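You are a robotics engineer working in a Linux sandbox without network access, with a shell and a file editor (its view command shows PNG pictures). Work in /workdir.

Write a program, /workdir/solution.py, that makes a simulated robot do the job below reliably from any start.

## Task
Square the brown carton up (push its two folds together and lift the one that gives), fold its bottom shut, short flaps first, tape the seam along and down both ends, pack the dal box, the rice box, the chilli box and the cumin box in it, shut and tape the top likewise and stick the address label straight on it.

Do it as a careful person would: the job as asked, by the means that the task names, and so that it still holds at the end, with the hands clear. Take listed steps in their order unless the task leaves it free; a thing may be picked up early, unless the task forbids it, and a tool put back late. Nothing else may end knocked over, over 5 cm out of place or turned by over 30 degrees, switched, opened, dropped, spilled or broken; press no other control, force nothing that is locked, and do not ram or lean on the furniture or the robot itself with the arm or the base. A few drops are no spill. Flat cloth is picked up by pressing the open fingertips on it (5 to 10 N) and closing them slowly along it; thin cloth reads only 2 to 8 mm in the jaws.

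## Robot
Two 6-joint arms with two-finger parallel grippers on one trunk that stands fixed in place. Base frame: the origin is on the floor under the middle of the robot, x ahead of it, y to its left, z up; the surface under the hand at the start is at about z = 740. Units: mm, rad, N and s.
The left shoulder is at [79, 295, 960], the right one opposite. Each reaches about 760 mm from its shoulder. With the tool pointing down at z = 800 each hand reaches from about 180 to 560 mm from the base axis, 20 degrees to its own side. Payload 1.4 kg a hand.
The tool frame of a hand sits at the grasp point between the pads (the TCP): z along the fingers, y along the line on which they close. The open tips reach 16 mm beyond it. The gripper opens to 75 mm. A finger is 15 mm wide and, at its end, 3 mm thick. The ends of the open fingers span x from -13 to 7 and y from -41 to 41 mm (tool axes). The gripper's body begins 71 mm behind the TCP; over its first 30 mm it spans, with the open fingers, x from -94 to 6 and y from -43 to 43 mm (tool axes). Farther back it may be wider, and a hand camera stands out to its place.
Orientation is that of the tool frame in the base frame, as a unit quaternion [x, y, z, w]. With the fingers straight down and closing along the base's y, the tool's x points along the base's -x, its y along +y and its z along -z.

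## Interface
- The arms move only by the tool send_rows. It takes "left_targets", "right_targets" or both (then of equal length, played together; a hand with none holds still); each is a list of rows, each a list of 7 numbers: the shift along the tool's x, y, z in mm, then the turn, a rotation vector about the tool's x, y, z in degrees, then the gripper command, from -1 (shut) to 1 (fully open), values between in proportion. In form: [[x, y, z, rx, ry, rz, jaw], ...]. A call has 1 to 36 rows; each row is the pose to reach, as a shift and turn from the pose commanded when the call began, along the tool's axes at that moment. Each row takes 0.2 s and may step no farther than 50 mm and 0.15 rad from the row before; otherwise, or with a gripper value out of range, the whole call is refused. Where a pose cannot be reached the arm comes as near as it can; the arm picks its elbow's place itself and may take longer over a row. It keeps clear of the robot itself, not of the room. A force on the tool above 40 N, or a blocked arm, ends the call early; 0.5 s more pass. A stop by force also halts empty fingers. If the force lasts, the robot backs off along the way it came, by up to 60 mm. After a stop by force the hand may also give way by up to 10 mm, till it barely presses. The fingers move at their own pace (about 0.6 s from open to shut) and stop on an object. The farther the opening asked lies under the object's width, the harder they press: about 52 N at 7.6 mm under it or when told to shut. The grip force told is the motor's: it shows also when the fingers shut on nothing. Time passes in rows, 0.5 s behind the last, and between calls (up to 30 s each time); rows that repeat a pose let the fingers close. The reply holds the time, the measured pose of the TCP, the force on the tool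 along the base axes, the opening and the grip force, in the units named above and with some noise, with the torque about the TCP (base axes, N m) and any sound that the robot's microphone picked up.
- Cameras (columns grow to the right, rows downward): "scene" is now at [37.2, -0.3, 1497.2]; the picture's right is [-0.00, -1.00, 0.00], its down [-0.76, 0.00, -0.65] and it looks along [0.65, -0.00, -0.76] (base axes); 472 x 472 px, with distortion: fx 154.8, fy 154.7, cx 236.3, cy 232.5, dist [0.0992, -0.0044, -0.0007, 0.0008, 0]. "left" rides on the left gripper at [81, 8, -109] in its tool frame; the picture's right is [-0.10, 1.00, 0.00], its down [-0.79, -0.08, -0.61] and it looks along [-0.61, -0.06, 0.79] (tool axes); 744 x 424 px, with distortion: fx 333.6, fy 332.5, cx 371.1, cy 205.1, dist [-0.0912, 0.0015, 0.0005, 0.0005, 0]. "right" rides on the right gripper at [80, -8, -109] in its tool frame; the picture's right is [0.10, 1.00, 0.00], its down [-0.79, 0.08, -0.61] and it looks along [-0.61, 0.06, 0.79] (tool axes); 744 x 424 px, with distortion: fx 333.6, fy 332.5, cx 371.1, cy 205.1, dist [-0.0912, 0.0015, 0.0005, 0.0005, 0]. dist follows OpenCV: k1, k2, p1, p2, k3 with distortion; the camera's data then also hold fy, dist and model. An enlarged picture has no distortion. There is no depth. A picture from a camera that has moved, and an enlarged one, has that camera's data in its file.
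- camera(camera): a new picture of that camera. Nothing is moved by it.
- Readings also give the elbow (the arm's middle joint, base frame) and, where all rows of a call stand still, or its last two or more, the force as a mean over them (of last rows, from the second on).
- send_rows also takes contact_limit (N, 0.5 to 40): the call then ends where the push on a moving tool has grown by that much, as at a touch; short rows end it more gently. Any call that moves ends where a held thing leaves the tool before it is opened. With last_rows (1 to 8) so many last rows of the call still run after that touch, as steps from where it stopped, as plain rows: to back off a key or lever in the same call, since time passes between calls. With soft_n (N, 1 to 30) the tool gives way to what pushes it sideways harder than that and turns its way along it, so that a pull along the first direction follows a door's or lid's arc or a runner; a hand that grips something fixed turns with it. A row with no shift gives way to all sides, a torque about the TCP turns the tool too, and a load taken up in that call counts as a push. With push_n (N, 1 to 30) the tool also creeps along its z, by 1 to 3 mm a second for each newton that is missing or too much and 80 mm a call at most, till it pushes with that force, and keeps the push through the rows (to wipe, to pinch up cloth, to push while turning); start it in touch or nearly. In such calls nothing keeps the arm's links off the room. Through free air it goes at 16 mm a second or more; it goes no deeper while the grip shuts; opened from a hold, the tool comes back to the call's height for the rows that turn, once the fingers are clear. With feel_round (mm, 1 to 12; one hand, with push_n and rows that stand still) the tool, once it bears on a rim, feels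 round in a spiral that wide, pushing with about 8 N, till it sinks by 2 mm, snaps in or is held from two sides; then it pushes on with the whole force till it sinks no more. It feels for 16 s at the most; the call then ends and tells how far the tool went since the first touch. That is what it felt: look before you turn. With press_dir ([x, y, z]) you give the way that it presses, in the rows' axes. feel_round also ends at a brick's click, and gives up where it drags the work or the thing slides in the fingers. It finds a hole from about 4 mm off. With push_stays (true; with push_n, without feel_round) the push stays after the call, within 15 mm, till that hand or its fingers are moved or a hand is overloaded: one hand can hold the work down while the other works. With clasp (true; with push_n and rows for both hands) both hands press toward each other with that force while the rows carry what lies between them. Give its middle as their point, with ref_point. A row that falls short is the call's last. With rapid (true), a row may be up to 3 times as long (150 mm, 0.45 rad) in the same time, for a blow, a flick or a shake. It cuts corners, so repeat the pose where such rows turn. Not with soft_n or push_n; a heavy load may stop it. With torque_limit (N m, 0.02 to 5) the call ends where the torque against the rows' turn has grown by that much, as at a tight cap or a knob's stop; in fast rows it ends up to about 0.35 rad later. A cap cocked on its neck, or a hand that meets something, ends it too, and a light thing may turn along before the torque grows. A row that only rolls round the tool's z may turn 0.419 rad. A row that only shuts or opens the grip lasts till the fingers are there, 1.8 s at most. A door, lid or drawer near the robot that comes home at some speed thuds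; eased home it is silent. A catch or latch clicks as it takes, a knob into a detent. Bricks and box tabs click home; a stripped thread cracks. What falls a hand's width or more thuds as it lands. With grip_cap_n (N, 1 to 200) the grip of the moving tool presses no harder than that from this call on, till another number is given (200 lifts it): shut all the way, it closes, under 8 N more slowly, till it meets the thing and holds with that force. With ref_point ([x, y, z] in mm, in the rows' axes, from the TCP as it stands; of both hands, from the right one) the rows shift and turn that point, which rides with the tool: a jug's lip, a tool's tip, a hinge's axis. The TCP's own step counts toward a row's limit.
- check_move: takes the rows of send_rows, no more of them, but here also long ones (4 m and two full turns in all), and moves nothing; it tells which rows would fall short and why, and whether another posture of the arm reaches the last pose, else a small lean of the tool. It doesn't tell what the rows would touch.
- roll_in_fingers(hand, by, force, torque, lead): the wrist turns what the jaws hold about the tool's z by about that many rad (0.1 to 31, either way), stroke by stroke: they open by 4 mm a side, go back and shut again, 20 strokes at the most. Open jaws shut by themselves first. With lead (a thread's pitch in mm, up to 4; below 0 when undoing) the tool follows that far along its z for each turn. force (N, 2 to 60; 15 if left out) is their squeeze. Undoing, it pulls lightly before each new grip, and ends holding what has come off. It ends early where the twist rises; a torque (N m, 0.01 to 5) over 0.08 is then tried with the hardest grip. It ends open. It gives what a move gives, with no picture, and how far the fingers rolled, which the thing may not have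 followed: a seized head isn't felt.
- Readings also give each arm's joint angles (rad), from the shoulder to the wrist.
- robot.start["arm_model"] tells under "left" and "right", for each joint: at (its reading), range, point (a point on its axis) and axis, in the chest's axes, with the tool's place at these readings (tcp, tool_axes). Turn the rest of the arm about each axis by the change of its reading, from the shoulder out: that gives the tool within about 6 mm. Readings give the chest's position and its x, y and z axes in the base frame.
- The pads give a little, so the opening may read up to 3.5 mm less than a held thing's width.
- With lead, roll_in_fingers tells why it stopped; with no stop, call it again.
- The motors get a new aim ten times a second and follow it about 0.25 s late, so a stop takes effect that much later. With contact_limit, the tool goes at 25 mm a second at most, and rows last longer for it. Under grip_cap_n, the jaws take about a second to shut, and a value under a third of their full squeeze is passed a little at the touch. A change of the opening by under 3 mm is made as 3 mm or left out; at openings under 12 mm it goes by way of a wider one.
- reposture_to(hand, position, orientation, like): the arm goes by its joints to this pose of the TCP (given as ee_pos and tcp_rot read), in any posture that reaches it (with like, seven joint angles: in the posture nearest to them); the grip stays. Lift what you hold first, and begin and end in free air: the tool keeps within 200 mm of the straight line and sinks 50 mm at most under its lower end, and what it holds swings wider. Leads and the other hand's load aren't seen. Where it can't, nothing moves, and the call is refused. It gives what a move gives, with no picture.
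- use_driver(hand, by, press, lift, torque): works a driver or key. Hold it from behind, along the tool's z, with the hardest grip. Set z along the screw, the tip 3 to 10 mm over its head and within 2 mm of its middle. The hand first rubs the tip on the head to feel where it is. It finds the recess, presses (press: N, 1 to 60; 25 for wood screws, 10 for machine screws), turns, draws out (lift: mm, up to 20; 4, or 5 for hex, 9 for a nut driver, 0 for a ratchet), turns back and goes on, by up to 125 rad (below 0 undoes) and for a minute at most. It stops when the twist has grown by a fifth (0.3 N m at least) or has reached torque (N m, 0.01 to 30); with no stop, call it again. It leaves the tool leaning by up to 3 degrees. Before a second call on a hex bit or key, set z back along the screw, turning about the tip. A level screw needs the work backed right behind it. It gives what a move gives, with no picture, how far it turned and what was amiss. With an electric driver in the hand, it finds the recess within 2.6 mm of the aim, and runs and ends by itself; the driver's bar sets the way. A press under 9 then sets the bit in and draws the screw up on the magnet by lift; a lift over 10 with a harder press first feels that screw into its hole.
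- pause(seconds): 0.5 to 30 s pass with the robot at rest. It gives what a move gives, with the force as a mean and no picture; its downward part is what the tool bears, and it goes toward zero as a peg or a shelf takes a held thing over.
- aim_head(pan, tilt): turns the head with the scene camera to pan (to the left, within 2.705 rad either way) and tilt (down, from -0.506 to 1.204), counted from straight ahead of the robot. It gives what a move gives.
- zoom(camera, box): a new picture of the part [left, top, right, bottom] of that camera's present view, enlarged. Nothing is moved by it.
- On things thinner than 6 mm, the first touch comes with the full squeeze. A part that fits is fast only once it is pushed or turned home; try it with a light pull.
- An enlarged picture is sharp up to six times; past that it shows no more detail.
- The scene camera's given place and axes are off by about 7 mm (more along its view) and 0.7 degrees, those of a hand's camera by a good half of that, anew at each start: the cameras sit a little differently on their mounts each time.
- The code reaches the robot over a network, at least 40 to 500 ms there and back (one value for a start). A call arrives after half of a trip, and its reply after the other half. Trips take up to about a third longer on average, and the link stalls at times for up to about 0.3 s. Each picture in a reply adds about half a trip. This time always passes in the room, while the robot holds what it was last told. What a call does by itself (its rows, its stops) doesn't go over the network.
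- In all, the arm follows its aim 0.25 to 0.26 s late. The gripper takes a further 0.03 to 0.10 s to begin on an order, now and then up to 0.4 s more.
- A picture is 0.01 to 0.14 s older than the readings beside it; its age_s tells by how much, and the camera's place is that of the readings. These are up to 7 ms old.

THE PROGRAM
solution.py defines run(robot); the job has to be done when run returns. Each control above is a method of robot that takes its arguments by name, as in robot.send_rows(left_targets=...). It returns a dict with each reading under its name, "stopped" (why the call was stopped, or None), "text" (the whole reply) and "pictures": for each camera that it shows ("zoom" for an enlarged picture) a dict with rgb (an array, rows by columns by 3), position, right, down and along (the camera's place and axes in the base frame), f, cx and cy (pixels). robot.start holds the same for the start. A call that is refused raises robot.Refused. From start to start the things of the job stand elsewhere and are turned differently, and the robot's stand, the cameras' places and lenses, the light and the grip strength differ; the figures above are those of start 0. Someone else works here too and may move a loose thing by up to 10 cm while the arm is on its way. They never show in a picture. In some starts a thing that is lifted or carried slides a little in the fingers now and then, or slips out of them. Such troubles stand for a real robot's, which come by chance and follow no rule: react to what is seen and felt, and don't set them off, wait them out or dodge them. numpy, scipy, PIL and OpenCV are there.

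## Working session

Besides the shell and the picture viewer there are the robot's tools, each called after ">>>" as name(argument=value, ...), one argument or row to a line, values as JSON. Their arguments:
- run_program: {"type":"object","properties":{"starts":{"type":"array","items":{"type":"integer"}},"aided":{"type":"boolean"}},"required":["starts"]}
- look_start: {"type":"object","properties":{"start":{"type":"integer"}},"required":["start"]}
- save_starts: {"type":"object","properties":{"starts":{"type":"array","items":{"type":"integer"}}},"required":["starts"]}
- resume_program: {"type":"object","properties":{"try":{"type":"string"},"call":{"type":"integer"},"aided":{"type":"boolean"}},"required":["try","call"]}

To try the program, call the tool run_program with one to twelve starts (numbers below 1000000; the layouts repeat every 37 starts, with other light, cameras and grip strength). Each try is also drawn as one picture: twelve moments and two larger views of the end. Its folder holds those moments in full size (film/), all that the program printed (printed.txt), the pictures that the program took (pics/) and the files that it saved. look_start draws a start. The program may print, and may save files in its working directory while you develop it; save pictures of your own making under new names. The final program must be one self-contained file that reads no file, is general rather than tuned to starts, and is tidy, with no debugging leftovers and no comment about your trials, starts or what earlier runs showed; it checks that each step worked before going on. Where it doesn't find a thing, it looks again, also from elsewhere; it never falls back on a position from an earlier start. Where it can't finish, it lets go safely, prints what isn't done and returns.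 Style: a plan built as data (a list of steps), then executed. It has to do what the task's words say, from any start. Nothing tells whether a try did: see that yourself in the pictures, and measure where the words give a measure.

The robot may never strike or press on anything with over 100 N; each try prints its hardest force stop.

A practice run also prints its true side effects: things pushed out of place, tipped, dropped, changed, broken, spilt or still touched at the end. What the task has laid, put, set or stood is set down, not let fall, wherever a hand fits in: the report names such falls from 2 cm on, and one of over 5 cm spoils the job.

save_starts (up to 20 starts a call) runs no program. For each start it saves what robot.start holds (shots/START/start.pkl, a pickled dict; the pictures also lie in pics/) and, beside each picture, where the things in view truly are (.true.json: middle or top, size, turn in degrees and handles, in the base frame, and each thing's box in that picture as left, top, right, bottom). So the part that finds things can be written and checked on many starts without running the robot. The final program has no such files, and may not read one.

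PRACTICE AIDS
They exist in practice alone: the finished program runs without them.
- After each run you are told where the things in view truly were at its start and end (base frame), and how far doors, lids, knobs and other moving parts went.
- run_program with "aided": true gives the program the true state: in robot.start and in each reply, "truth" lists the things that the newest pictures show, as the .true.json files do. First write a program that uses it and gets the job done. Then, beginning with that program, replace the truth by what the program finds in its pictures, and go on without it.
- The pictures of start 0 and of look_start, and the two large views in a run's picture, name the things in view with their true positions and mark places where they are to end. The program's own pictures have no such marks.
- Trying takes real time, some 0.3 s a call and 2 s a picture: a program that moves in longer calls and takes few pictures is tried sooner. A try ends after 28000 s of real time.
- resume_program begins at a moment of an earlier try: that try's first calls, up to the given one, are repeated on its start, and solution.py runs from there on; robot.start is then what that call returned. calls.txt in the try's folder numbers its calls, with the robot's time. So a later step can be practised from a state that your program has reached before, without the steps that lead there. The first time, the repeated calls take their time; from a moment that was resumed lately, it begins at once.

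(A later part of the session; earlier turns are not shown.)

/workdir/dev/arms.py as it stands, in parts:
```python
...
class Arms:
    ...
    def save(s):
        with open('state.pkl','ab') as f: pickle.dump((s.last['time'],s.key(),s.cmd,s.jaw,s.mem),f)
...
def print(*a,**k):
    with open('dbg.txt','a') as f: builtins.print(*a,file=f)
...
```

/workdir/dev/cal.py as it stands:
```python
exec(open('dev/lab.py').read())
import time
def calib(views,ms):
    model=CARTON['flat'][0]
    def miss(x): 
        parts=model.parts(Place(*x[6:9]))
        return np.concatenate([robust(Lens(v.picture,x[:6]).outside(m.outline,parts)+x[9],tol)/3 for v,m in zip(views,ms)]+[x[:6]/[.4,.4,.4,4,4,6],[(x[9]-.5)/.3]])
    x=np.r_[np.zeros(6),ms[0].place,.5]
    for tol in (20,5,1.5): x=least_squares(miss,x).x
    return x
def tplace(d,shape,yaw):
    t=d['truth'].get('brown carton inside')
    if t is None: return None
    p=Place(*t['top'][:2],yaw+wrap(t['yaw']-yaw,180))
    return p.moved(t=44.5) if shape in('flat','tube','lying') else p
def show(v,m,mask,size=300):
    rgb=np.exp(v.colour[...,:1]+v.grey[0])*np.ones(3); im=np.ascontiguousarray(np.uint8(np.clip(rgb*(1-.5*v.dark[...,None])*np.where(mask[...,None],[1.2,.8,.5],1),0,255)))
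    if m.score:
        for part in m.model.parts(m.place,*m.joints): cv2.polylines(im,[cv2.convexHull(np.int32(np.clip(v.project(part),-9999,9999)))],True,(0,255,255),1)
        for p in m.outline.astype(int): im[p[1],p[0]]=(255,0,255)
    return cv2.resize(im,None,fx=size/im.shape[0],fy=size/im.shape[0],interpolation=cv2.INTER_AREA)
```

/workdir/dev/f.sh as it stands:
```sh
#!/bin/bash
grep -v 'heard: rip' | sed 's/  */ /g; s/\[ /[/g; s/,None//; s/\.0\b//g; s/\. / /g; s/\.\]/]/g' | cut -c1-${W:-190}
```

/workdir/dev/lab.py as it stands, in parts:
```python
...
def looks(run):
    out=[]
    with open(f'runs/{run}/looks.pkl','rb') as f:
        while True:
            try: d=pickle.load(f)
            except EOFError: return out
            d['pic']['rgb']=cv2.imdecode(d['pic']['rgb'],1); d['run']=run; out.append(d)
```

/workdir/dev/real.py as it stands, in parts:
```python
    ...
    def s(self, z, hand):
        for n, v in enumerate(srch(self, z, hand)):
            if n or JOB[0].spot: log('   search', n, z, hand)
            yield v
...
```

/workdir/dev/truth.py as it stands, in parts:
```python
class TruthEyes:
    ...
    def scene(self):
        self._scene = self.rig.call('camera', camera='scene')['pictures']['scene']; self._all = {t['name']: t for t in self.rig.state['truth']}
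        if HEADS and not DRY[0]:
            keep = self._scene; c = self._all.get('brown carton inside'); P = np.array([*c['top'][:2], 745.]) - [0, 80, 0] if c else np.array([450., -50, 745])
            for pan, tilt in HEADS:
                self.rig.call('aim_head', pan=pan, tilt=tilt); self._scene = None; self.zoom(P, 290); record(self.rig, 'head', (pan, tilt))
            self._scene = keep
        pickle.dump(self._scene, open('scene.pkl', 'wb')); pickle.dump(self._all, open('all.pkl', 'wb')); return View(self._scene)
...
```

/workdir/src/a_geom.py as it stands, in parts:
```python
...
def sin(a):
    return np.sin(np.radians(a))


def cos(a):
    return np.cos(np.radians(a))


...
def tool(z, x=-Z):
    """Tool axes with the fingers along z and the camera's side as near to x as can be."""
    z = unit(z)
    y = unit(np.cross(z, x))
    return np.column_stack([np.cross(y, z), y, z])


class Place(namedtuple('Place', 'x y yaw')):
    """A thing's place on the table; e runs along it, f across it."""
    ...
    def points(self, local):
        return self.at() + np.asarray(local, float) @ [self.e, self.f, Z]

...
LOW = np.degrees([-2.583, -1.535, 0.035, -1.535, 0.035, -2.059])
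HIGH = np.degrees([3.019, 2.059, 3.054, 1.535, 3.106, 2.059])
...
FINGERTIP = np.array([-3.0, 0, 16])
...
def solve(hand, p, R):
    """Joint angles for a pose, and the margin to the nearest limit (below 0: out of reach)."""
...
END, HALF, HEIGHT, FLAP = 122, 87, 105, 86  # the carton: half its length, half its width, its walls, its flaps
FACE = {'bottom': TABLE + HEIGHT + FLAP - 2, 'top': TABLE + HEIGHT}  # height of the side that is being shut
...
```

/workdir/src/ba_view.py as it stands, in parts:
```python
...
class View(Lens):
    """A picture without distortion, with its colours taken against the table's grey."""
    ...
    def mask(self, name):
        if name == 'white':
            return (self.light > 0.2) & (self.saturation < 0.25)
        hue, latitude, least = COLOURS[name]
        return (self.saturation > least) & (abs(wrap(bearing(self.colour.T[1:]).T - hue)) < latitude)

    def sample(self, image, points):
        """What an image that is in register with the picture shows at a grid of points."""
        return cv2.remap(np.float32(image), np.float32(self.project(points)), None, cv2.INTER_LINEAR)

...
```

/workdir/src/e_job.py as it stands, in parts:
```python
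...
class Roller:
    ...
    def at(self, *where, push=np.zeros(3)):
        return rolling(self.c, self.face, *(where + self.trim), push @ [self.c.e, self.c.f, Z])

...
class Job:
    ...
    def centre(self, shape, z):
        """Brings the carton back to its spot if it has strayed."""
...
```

```bash
cd /workdir && cat > dev/tapes.py <<'EOF'
import re,sys,glob
for fn in sorted(sum((glob.glob('runs/%s*/dbg.txt'%r) for r in sys.argv[1:]),[])):
    L=open(fn).read().split('\n'); row=None; step=''
    for k,l in enumerate(L):
        if l.startswith('== '): step=l.split()[1]
        w=l.split(' ')[0]
        if w in('side','touch') and (row is None): row=[fn[5:16],step]
        if row is None: continue
        if 'heard' in l: row.append('r'*('rip' in l)+'S'*('snap' in l))
        if 'left the tool' in l: row.append('SLIP')
        if 'roller true' in l:
            v=[round(float(x)) for x in re.findall(r'-?\d+\.?\d*',l)]; top=929 if int(step)<12 else 845
            w=L[k-1].split(' ')[0]
            row.append('%s(%d,%d,%d)'%(w[0],v[0],v[1],v[2]-top)+('e%s'%v[3:] if w in('side','mid') else '').replace(' ',''))
        if w in('bare','taped') or l.startswith('==') and len(row)>2: print(*row,l[:16].split(' t=')[0]); row=None
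    if row: print(*row)
EOF
python3 dev/tapes.py 086 | sed 's/086_start//; s/\( r\)\+ / r /g' | cut -c1-200
```

```text
10 7 s(-41,-118,-35)e[10,-28,-16] w(-137,9,-78) w(-139,8,-29) rS t(-143,-4,-51) r m(-141,-7,-46)e[5,-37,-4] rS bare [-104  110]
10 7 s(-42,-116,-35)e[12,-28,-18] w(-136,9,-77) w(-138,7,-32) r t(-107,11,12) r m(3,10,13)e[11,-31,-14] S taped
10 10 s(-40,-118,-33)e[7,-30,-14] w(-136,10,-78) r w(-134,7,-29) r t(-115,10,13) r m(7,10,13)e[5,-30,-11] S taped
11 7 s(173,-214,-70)e[1,-7,-23] w(160,-276,-89) w(153,-218,-39) t(79,-206,-132) m(98,-204,-122)e[-6,-5,-17]
12 7 s(-17,-109,5)e[15,-7,0] w(-138,26,-58) w(-139,22,-12) t(-116,20,12) m(12,28,13)e[17,-7,1] bare [-110  110]
12 7 s(-24,-117,-22)e[13,-5,-4] r w(-140,17,-63) r w(-140,12,-15) r S t(-139,-9,-50) m(-143,-7,-46)e[9,-16,-3] rS  bare [-104  110]
13 7 s(-20,-118,-23)e[3,-8,-5] r w(-140,-3,-65) r w(-139,-6,-18) r S t(-140,-24,-43) m(-141,-26,-41)e[1,-12,-3] rS bare [-100  110]
13 7 s(-21,-118,-27)e[16,-8,-7] w(-141,4,-68) r w(-141,3,-22) r rS t(-138,-8,-48) m(-141,-7,-44)e[15,-16,-7] rS bare [-106  110]
13 7 s(-21,-118,-25)e[8,-8,-6] w(-141,6,-66) r w(-141,3,-19) r rS t(-142,-3,-52) m(-150,2,-65)e[9,-14,-3] rS bare [-106  110]
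13 7 s(-32,-118,-26)e[22,-10,-7] w(-140,-16,-68) w(-140,-22,-22)  t(-149,-31,-55) m(-159,-48,-96)e[21,-16,-8]  bare [-98 110] t
14 7 s(-36,-115,-28)e[8,-19,-11] w(-139,0,-71) r w(-139,1,-22) r S t(-140,-34,-49) m(-142,-21,-50)e[5,-27,-5] rS bare [-104  110]
15 7 s(-40,-118,-36)e[3,-26,-20] w(-140,5,-80) r w(-139,0,-31) S t(-146,-18,-55) m(-149,-23,-53)e[7,-40,-9] rS bare [-110  110]
15 7 s(-43,-118,-37)e[6,-26,-22] w(-141,7,-81) r w(-139,1,-30) S t(-148,-19,-64) m(-145,-17,-59)e[21,-38,-15] rS bare [-104  110]
15 7 s(-40,-118,-38)e[8,-26,-25] w(-140,0,-83) r w(-142,0,-38) S t(-150,-22,-71) m(-161,-18,-82)e[11,-37,-14] r S bare [-106  110]
15 7 s(-43,-118,-40)e[10,-24,-27] w(-141,5,-88) r w(-141,0,-41) S t(-150,-23,-78) m(-175,-25,-96)e[13,-38,-12] r S bare [-106  110]
15 7 s(-75,-130,-28)e[7,-25,-26] w(-139,-27,-74) w(-141,-3,-53) r S t(-149,11,-78) m(-152,8,-91)e[3,-37,-20] rS
17 7 s(-16,-118,-25)e[-2,-1,-8] w(-139,6,-65) r w(-138,-1,-19) r t(-116,3,12) r m(12,5,12)e[-1,-5,-7] S taped
17 10 s(-14,-117,-25)e[-1,-3,-7] w(-134,5,-66) r w(-135,3,-19) rS t(-135,-18,-47) m(-138,-14,-47)e[-2,-11,-5] rS bare [-104  100]
17 10 s(-12,-119,-25)e[-3,-1,-8] w(-135,2,-66) r w(-136,3,-19) r t(-113,6,12) r m(15,6,12)e[0,-6,-7] S taped
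17 18 s(-16,-118,-23)e[-4,-5,-7] r w(-136,2,-65) rS r w(-134,-3,-18) rS t(-136,-34,-47) m(-140,-22,-50)e[-5,-15,-5] rS bare [-102  110]
17 18 s(-16,-118,-25)e[-5,-6,-8] rS r w(-134,2,-66) rS w(-134,-3,-20) r S t(-135,-24,-46) m(-138,-14,-53)e[-4,-13,-6] rS bare [-102  110]
17 18 s(-16,-119,-24)e[-5,-6,-10] rS r w(-135,2,-66) rS r w(-135,0,-18) r t(-117,2,12) r m(19,4,12)e[-1,-5,-9] S taped
17 21 s(-18,-118,-26)e[-4,-4,-8] r w(-137,1,-64) rS r w(-137,-4,-20) r S t(-140,-29,-44) r m(-142,-11,-50)e[-3,-14,-6] rS bare [-102  106]
17 21 s(-21,-119,-26)e[-4,-6,-8] r w(-139,-2,-65) rS w(-139,-6,-20) r rS t(-140,-23,-44) m(-143,-14,-53)e[-3,-14,-6] rS bare [-102   86]
17 21 s(-19,-116,-27)e[-2,-4,-10] r w(-139,2,-71) rS w(-137,-1,-20) r rS t(-140,-24,-52) m(-144,-20,-57)e[-3,-15,-7] rS bare [-102   90]
17 21 s(-18,-116,-29)e[-2,-6,-13] r w(-137,1,-69) rS r w(-139,-3,-22) r t(-120,0,12) r m(12,4,12)e[1,-8,-12] r S taped
18 7 s(-14,-120,-23)e[-6,-1,-7] r w(-138,2,-64) r w(-138,-3,-17) r t(-115,0,12) r m(18,2,12)e[-2,-2,-6] S taped
18 10 s(-16,-116,-22)e[-1,0,-6] r w(-137,6,-62) r w(-137,1,-14) r t(-113,-1,11) r m(13,0,11)e[-5,-4,-5] S taped
```

```bash
cd /workdir && f() { sed 's/ftf:[-0-9.]* *//; s/btf:[-0-9.]* *//; s/right hand out of reach, approached as far as the arm can/OOR/' | W=200 dev/f.sh; }; sed -n '/^== 5 /,/^== 7/p' runs/086_start11/dbg.txt | f; tail -2 runs/086_start11/err.txt | cut -c1-150; sed -n '/^bare .*t=49/,$p' runs/086_start14/dbg.txt | f | head -8;  grep -h "left the tool\|moved tape" runs/086_start1*/dbg.txt | cut -c1-100; python3 -c "
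from PIL import Image
import glob
o=Image.new('RGB',(1416,472))
for k,s in enumerate((12,14)): o.paste(Image.open(sorted(glob.glob('runs/086_start%d/pics/*scene.png'%s))[-1]).crop((150,130,472,370)).resize((633,472),Image.LANCZOS),(k*640,0))
o.crop((0,0,1280,472)).save('v/a.png')"
```

```text
== 5 fold the short flaps of the bottom call 128 t=240
 ?eye carton stand 0.96 [-1 0 2 -0 6] [451 45 84] err [11 -0 -1]
span 179 t=252 l tip[462 135 983] e[12 13 14] F[-3 4 4] g0 | r tip[444 -43 979] e[11 -8 14] F[-1 -5 3] g0 i:([455,51,921],-95) lw:84.4 lbf:31.5 rbf:33.3
short t=270 l tip[462 124 885] e[4 -33 17] F[-2 -6 3] g0 | r tip[442 -42 877] e[9 29 14] F[1 7 1] g0 i:([454,46,921],-96) lw:86.9 lbf:151.1 rbf:151.2
== 6 fold the long flaps of the bottom call 136 t=282
long t=308 l tip[406 16 943] e[34 -42 77] F[-4 2 20] g0 | r tip[558 22 972] e[9 -3 0] F[0 0 0] g0 i:([465,45,921],-95) bbf:4.9 
long t=322 l tip[359 30 908] e[-3 2 -5] F[-1 0 0] g0 | r tip[524 15 965] e[76 13 117] F[6 -1 13] g0 i:([462,35,932],-105) fbf:51.9 bbf:68.6 
held t=334 l tip[466 101 936] e[46 -38 98] F[1 0 21] g70 | r tip[502 19 934] e[54 16 87] F[1 -2 11] g0 i:([440,43,921],-112) 
shut t=341 l tip[466 101 936] e[46 -38 98] F[-1 0 20] g70 i:([443,41,921],-112) 
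== 7 tape one end and half the seam of the bottom call 152 t=342
350 tape gun None hand4 rise 0 [ 304. -506.   32.] [-9.  5. -1.]
356 carton bottom 0.92 [89. 89. 89. 89. -1.] [444.  40.  68.] [ 0.  1. -0.]
bare [-104 110] t=496 l tip[439 91 930] e[33 -24 70] F[0 -2 16] g70 i:([446,114,921],-77) lbf:92.3 rbf:92.8
 ?eye tape gun None hand4 rise 0 [380 -461 242] err [8 -4 -4]
 ## 522 heard: thud stopped in row 24 (right hand): the held thing left the to
 !! reach right 27 33 [502 -159 962] [8 52 36 97 48 -98] -8.7 ['tape:1482', 'taped_end:701', 'swing:239']
 ## 538 OOR: row 25 (row 25: joint 4 at its end (1 is at the shoulder); short by 10 mm and 0.052 rad)
 !! reach right 2 3 [502 -159 962] [8 52 36 97 48 -98] -8.7 ['run:1726', 'tape:1482', 'taped_end:704']
 ## 540 OOR: row 1 (row 1: joint 4 at its end (1 is at the shoulder); short by 30 mm and 0 rad)
 !! reach right 0 29 [504 -180 966] [6 50 40 94 50 -94] -6.4 ['taped_end:705', 'rest:250', 'swing:239']
   moved tape gun [ 360. -500. -114.] [ 609. -722.   92.]
```

View /workdir/v/a.png

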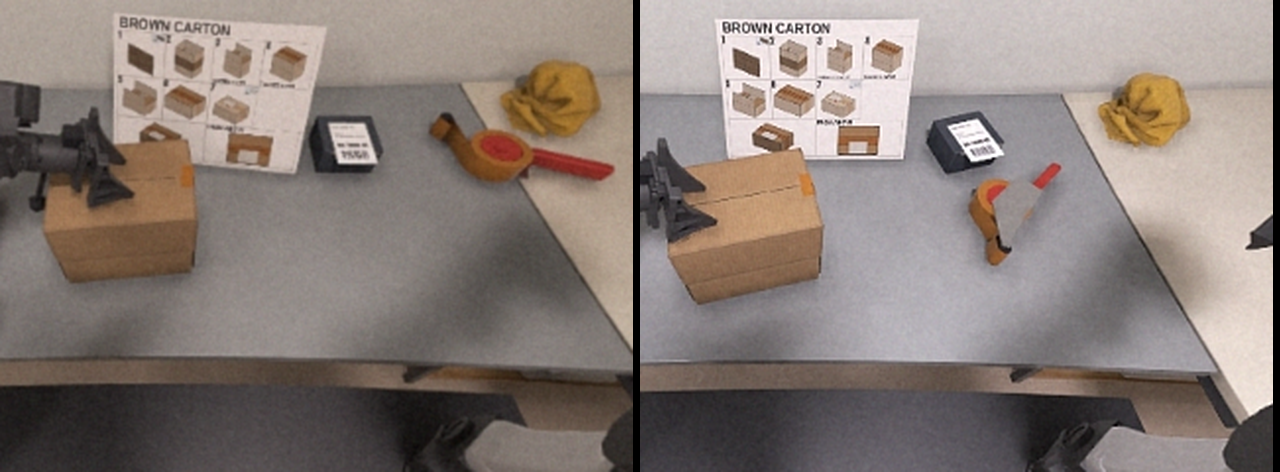

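```bash
cd /workdir && grep -h "== spot" runs/086_start1*/dbg.txt | cut -c1-40 | tr '\n' ' '; python3 -c "
exec(open('dev/cal.py').read())
for z in (FACE['bottom'],FACE['top']):
 for c in (Place(454,46,85),Place(454,46,92),Place(454,46,99),Place(448,0,87),Place(448,0,94),Place(420,20,93),Place(470,20,93),Place(440,110,103),Place(440,110,96)):
  o=[]
  for a in (0,20,45,70,95):
    tip=c.at(-12,83,z)+60*(cos(a)*Z-sin(a)*c.f); outside=sin(a)*Z+cos(a)*c.f; tip=tip+11*outside
    for slant in np.arange(0.22,-0.4,-0.02):
        R = tool(c.e - slant * outside + 0.15 * sin(a) * c.f - 0.05 * Z, -outside)
        q,m=solve('right', tip - R @ FINGERTIP, R)
        if m>4+(7.5 if a else 0)/2: break
    o.append('%5.2f j%d'%(slant,1+np.argmin(np.minimum(q-LOW,HIGH-q))))
  print(z,tuple(c),*o)
"; grep -h "^long" runs/086_start1[02-8]/dbg.txt | awk 'NR%2==0' | sed 's/.*| //' | W=130 dev/f.sh
```

```text
== spot [450. -14.  85.] flat [452.  11. == spot [448.  41.  93.] flat [444. 106. == spot [449.  27.  91.] flat [449.  52. == spot [450. -14.  85.] flat [452.  11. == spot [448.  41.  93.] flat [446.  86. == spot [448.  41.  93.] flat [447.  66. == spot [448.  41.  93.] flat [447.  66. == spot [448.  41.  93.] flat [447.  66. 929.0 (454, 46, 85)  0.22 j5  0.22 j5  0.22 j5  0.22 j5  0.22 j5
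929.0 (454, 46, 92)  0.16 j5  0.20 j5  0.22 j5  0.22 j5  0.22 j5
929.0 (454, 46, 99)  0.02 j5  0.04 j5  0.22 j5  0.22 j5  0.22 j5
929.0 (448, 0, 87)  0.14 j5  0.20 j5  0.22 j5  0.22 j5  0.22 j5
929.0 (448, 0, 94)  0.04 j5  0.04 j5  0.22 j5  0.22 j5  0.22 j5
929.0 (420, 20, 93)  0.10 j5  0.12 j5  0.22 j5  0.22 j5  0.22 j5
929.0 (470, 20, 93)  0.08 j5  0.10 j5  0.22 j5  0.22 j5  0.22 j5
929.0 (440, 110, 103) -0.08 j5  0.04 j5  0.18 j5  0.22 j5  0.22 j5
929.0 (440, 110, 96)  0.08 j5  0.14 j5  0.22 j5  0.22 j5  0.22 j5
845.0 (454, 46, 85)  0.22 j5  0.22 j5  0.22 j5  0.22 j5  0.22 j5
845.0 (454, 46, 92)  0.16 j5  0.20 j5  0.22 j5  0.22 j5  0.22 j5
845.0 (454, 46, 99)  0.04 j5  0.04 j5  0.22 j5  0.22 j5  0.22 j5
845.0 (448, 0, 87)  0.14 j5  0.20 j5  0.22 j5  0.22 j5  0.22 j5
845.0 (448, 0, 94)  0.04 j5  0.04 j5  0.22 j5  0.22 j5  0.22 j5
845.0 (420, 20, 93)  0.10 j5  0.12 j5  0.22 j5  0.22 j5  0.22 j5
845.0 (470, 20, 93)  0.08 j5  0.10 j5  0.22 j5  0.22 j5  0.22 j5
845.0 (440, 110, 103) -0.06 j5  0.06 j5  0.22 j5  0.22 j5  0.22 j5
845.0 (440, 110, 96)  0.08 j5  0.18 j5  0.22 j5  0.22 j5  0.22 j5
r tip[491 -34 941] e[34 19 80] F[1 -1 12] g0 i:([457,-15,921],-90) lw:87.7 lbf:92.5 rbf:95.1 fbf:48.6 ftf:4.2
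r tip[552 2 972] e[1 -1 0] F[-2 0 1] g0 i:([457,22,921],-89) lbf:92.3 rbf:94.2
r tip[552 -25 972] e[0 0 0] F[0 0 0] g0 i:([462,-5,921],-94) rbf:92.2
r tip[547 18 974] e[-1 -1 2] F[-2 -1 0] g0 i:([447,30,921],-85) lw:87.7 lbf:95.4 rbf:95
r tip[547 35 971] e[0 -1 -1] F[3 0 -1] g0 i:([448,48,921],-87) lw:87.7 rbf:93.8
r tip[546 38 974] e[-1 0 2] F[0 1 1] g0 i:([439,47,921],-85) lw:87.7 lbf:92.2 rbf:93 ftf:2.5
r tip[545 34 886] e[-1 -2 -4] F[0 1 -1] g0 i:([438,26,748],95)
r tip[541 33 973] e[1 -1 1] F[-1 -1 0] g0 i:([442,43,921],-85) lw:87.7 lbf:96.5 rbf:96.3
r tip[551 13 887] e[2 -6 -3] F[2 0 -1] g0 i:([448,-2,748],86)
```

```bash
cd /workdir && cat > /tmp/a.py <<'EOF'
exec(open('dev/cal.py').read())
L=[(r,l) for r in ('086_start10','086_start12','086_start17','086_start18','086_start13','086_start15') for l in looks(r) if l['name']=='end']
ims=[]
for r,l in L:
    v=View(l['pic']); c=Place(*l['info'][0]); top=FACE[l['info'][1]]
    P=c.points(np.array([[[-END,t,z] for t in np.arange(110,-110,-2.)] for z in np.arange(top+40,top-150,-2.)]))
    rgb=cv2.undistort(np.ascontiguousarray(l['pic']['rgb']),np.array([[v.f,0,v.centre[0]],[0,v.f,v.centre[1]],[0,0,1]]),np.array(l['pic']['dist']))
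    a=np.dstack([v.sample(rgb[...,k],P) for k in range(3)]).astype(np.uint8); m=v.sample(v.mask('orange'),P)
    ims.append(np.vstack([a,np.dstack([m*255]*3).astype(np.uint8)]))
    print(r[-2:],round(l['time']),l['info'][1][0],int(((m>0.5).sum(1)>15).sum()*2),end=' | ')
ims+= [ims[0]*0]*(-len(ims)%13)
cv2.imwrite('v/a.png',np.vstack([np.hstack(ims[k:k+13]) for k in range(0,len(ims),13)])[...,::-1])
EOF
python3 /tmp/a.py; grep -h "^label" runs/086_start17/dbg.txt | cut -c1-200
```

```text
10 528 b 56 | 10 636 b 56 | 10 828 b 38 | 12 477 b 0 | 12 593 b 56 | 17 430 b 56 | 17 625 b 56 | 17 732 b 58 | 17 1202 t 94 | 17 1312 t 96 | 17 1420 t 94 | 17 1632 t 90 | 17 1743 t 96 | 17 1858 t 94 | 17 1966 t 96 | 18 386 b 56 | 18 559 b 56 | 13 480 b 58 | 13 525 b 58 | 13 656 b 58 | 13 764 b 58 | 13 870 b 60 | 15 401 b 56 | 15 510 b 60 | 15 621 b 16 | 15 727 b 54 | label [ -5. -55.] -0.8 true {'name': 'address label', 'centre': [370.0, 273.0, 845.0], 'size': [76.0, 114.0, 0.0], 'yaw': 17.0, 'tilt': 0, 'foot_top_z': [845.0, 845.0]} t=2047  i:([416,293,748],-72,No
```

View /workdir/v/a.png

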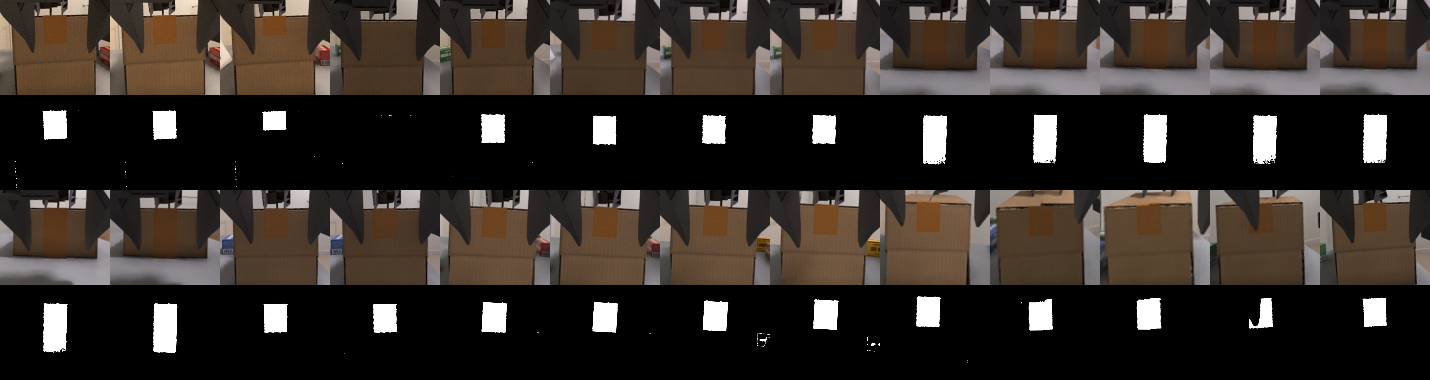

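```bash
cd /workdir && cat > /tmp/a.py <<'EOF'
exec(open('dev/cal.py').read())
L=looks('086_start17'); k=[i for i,l in enumerate(L) if l['name']=='held label']
ims=[L[i]['pic']['rgb'] for i in [k[0]-1]+k+[k[1]+1]]
cv2.imwrite('v/a.png',np.hstack([cv2.resize(np.ascontiguousarray(i),(360,360)) for i in ims])[...,::-1])
EOF
python3 /tmp/a.py
```

```text
(no output)
```

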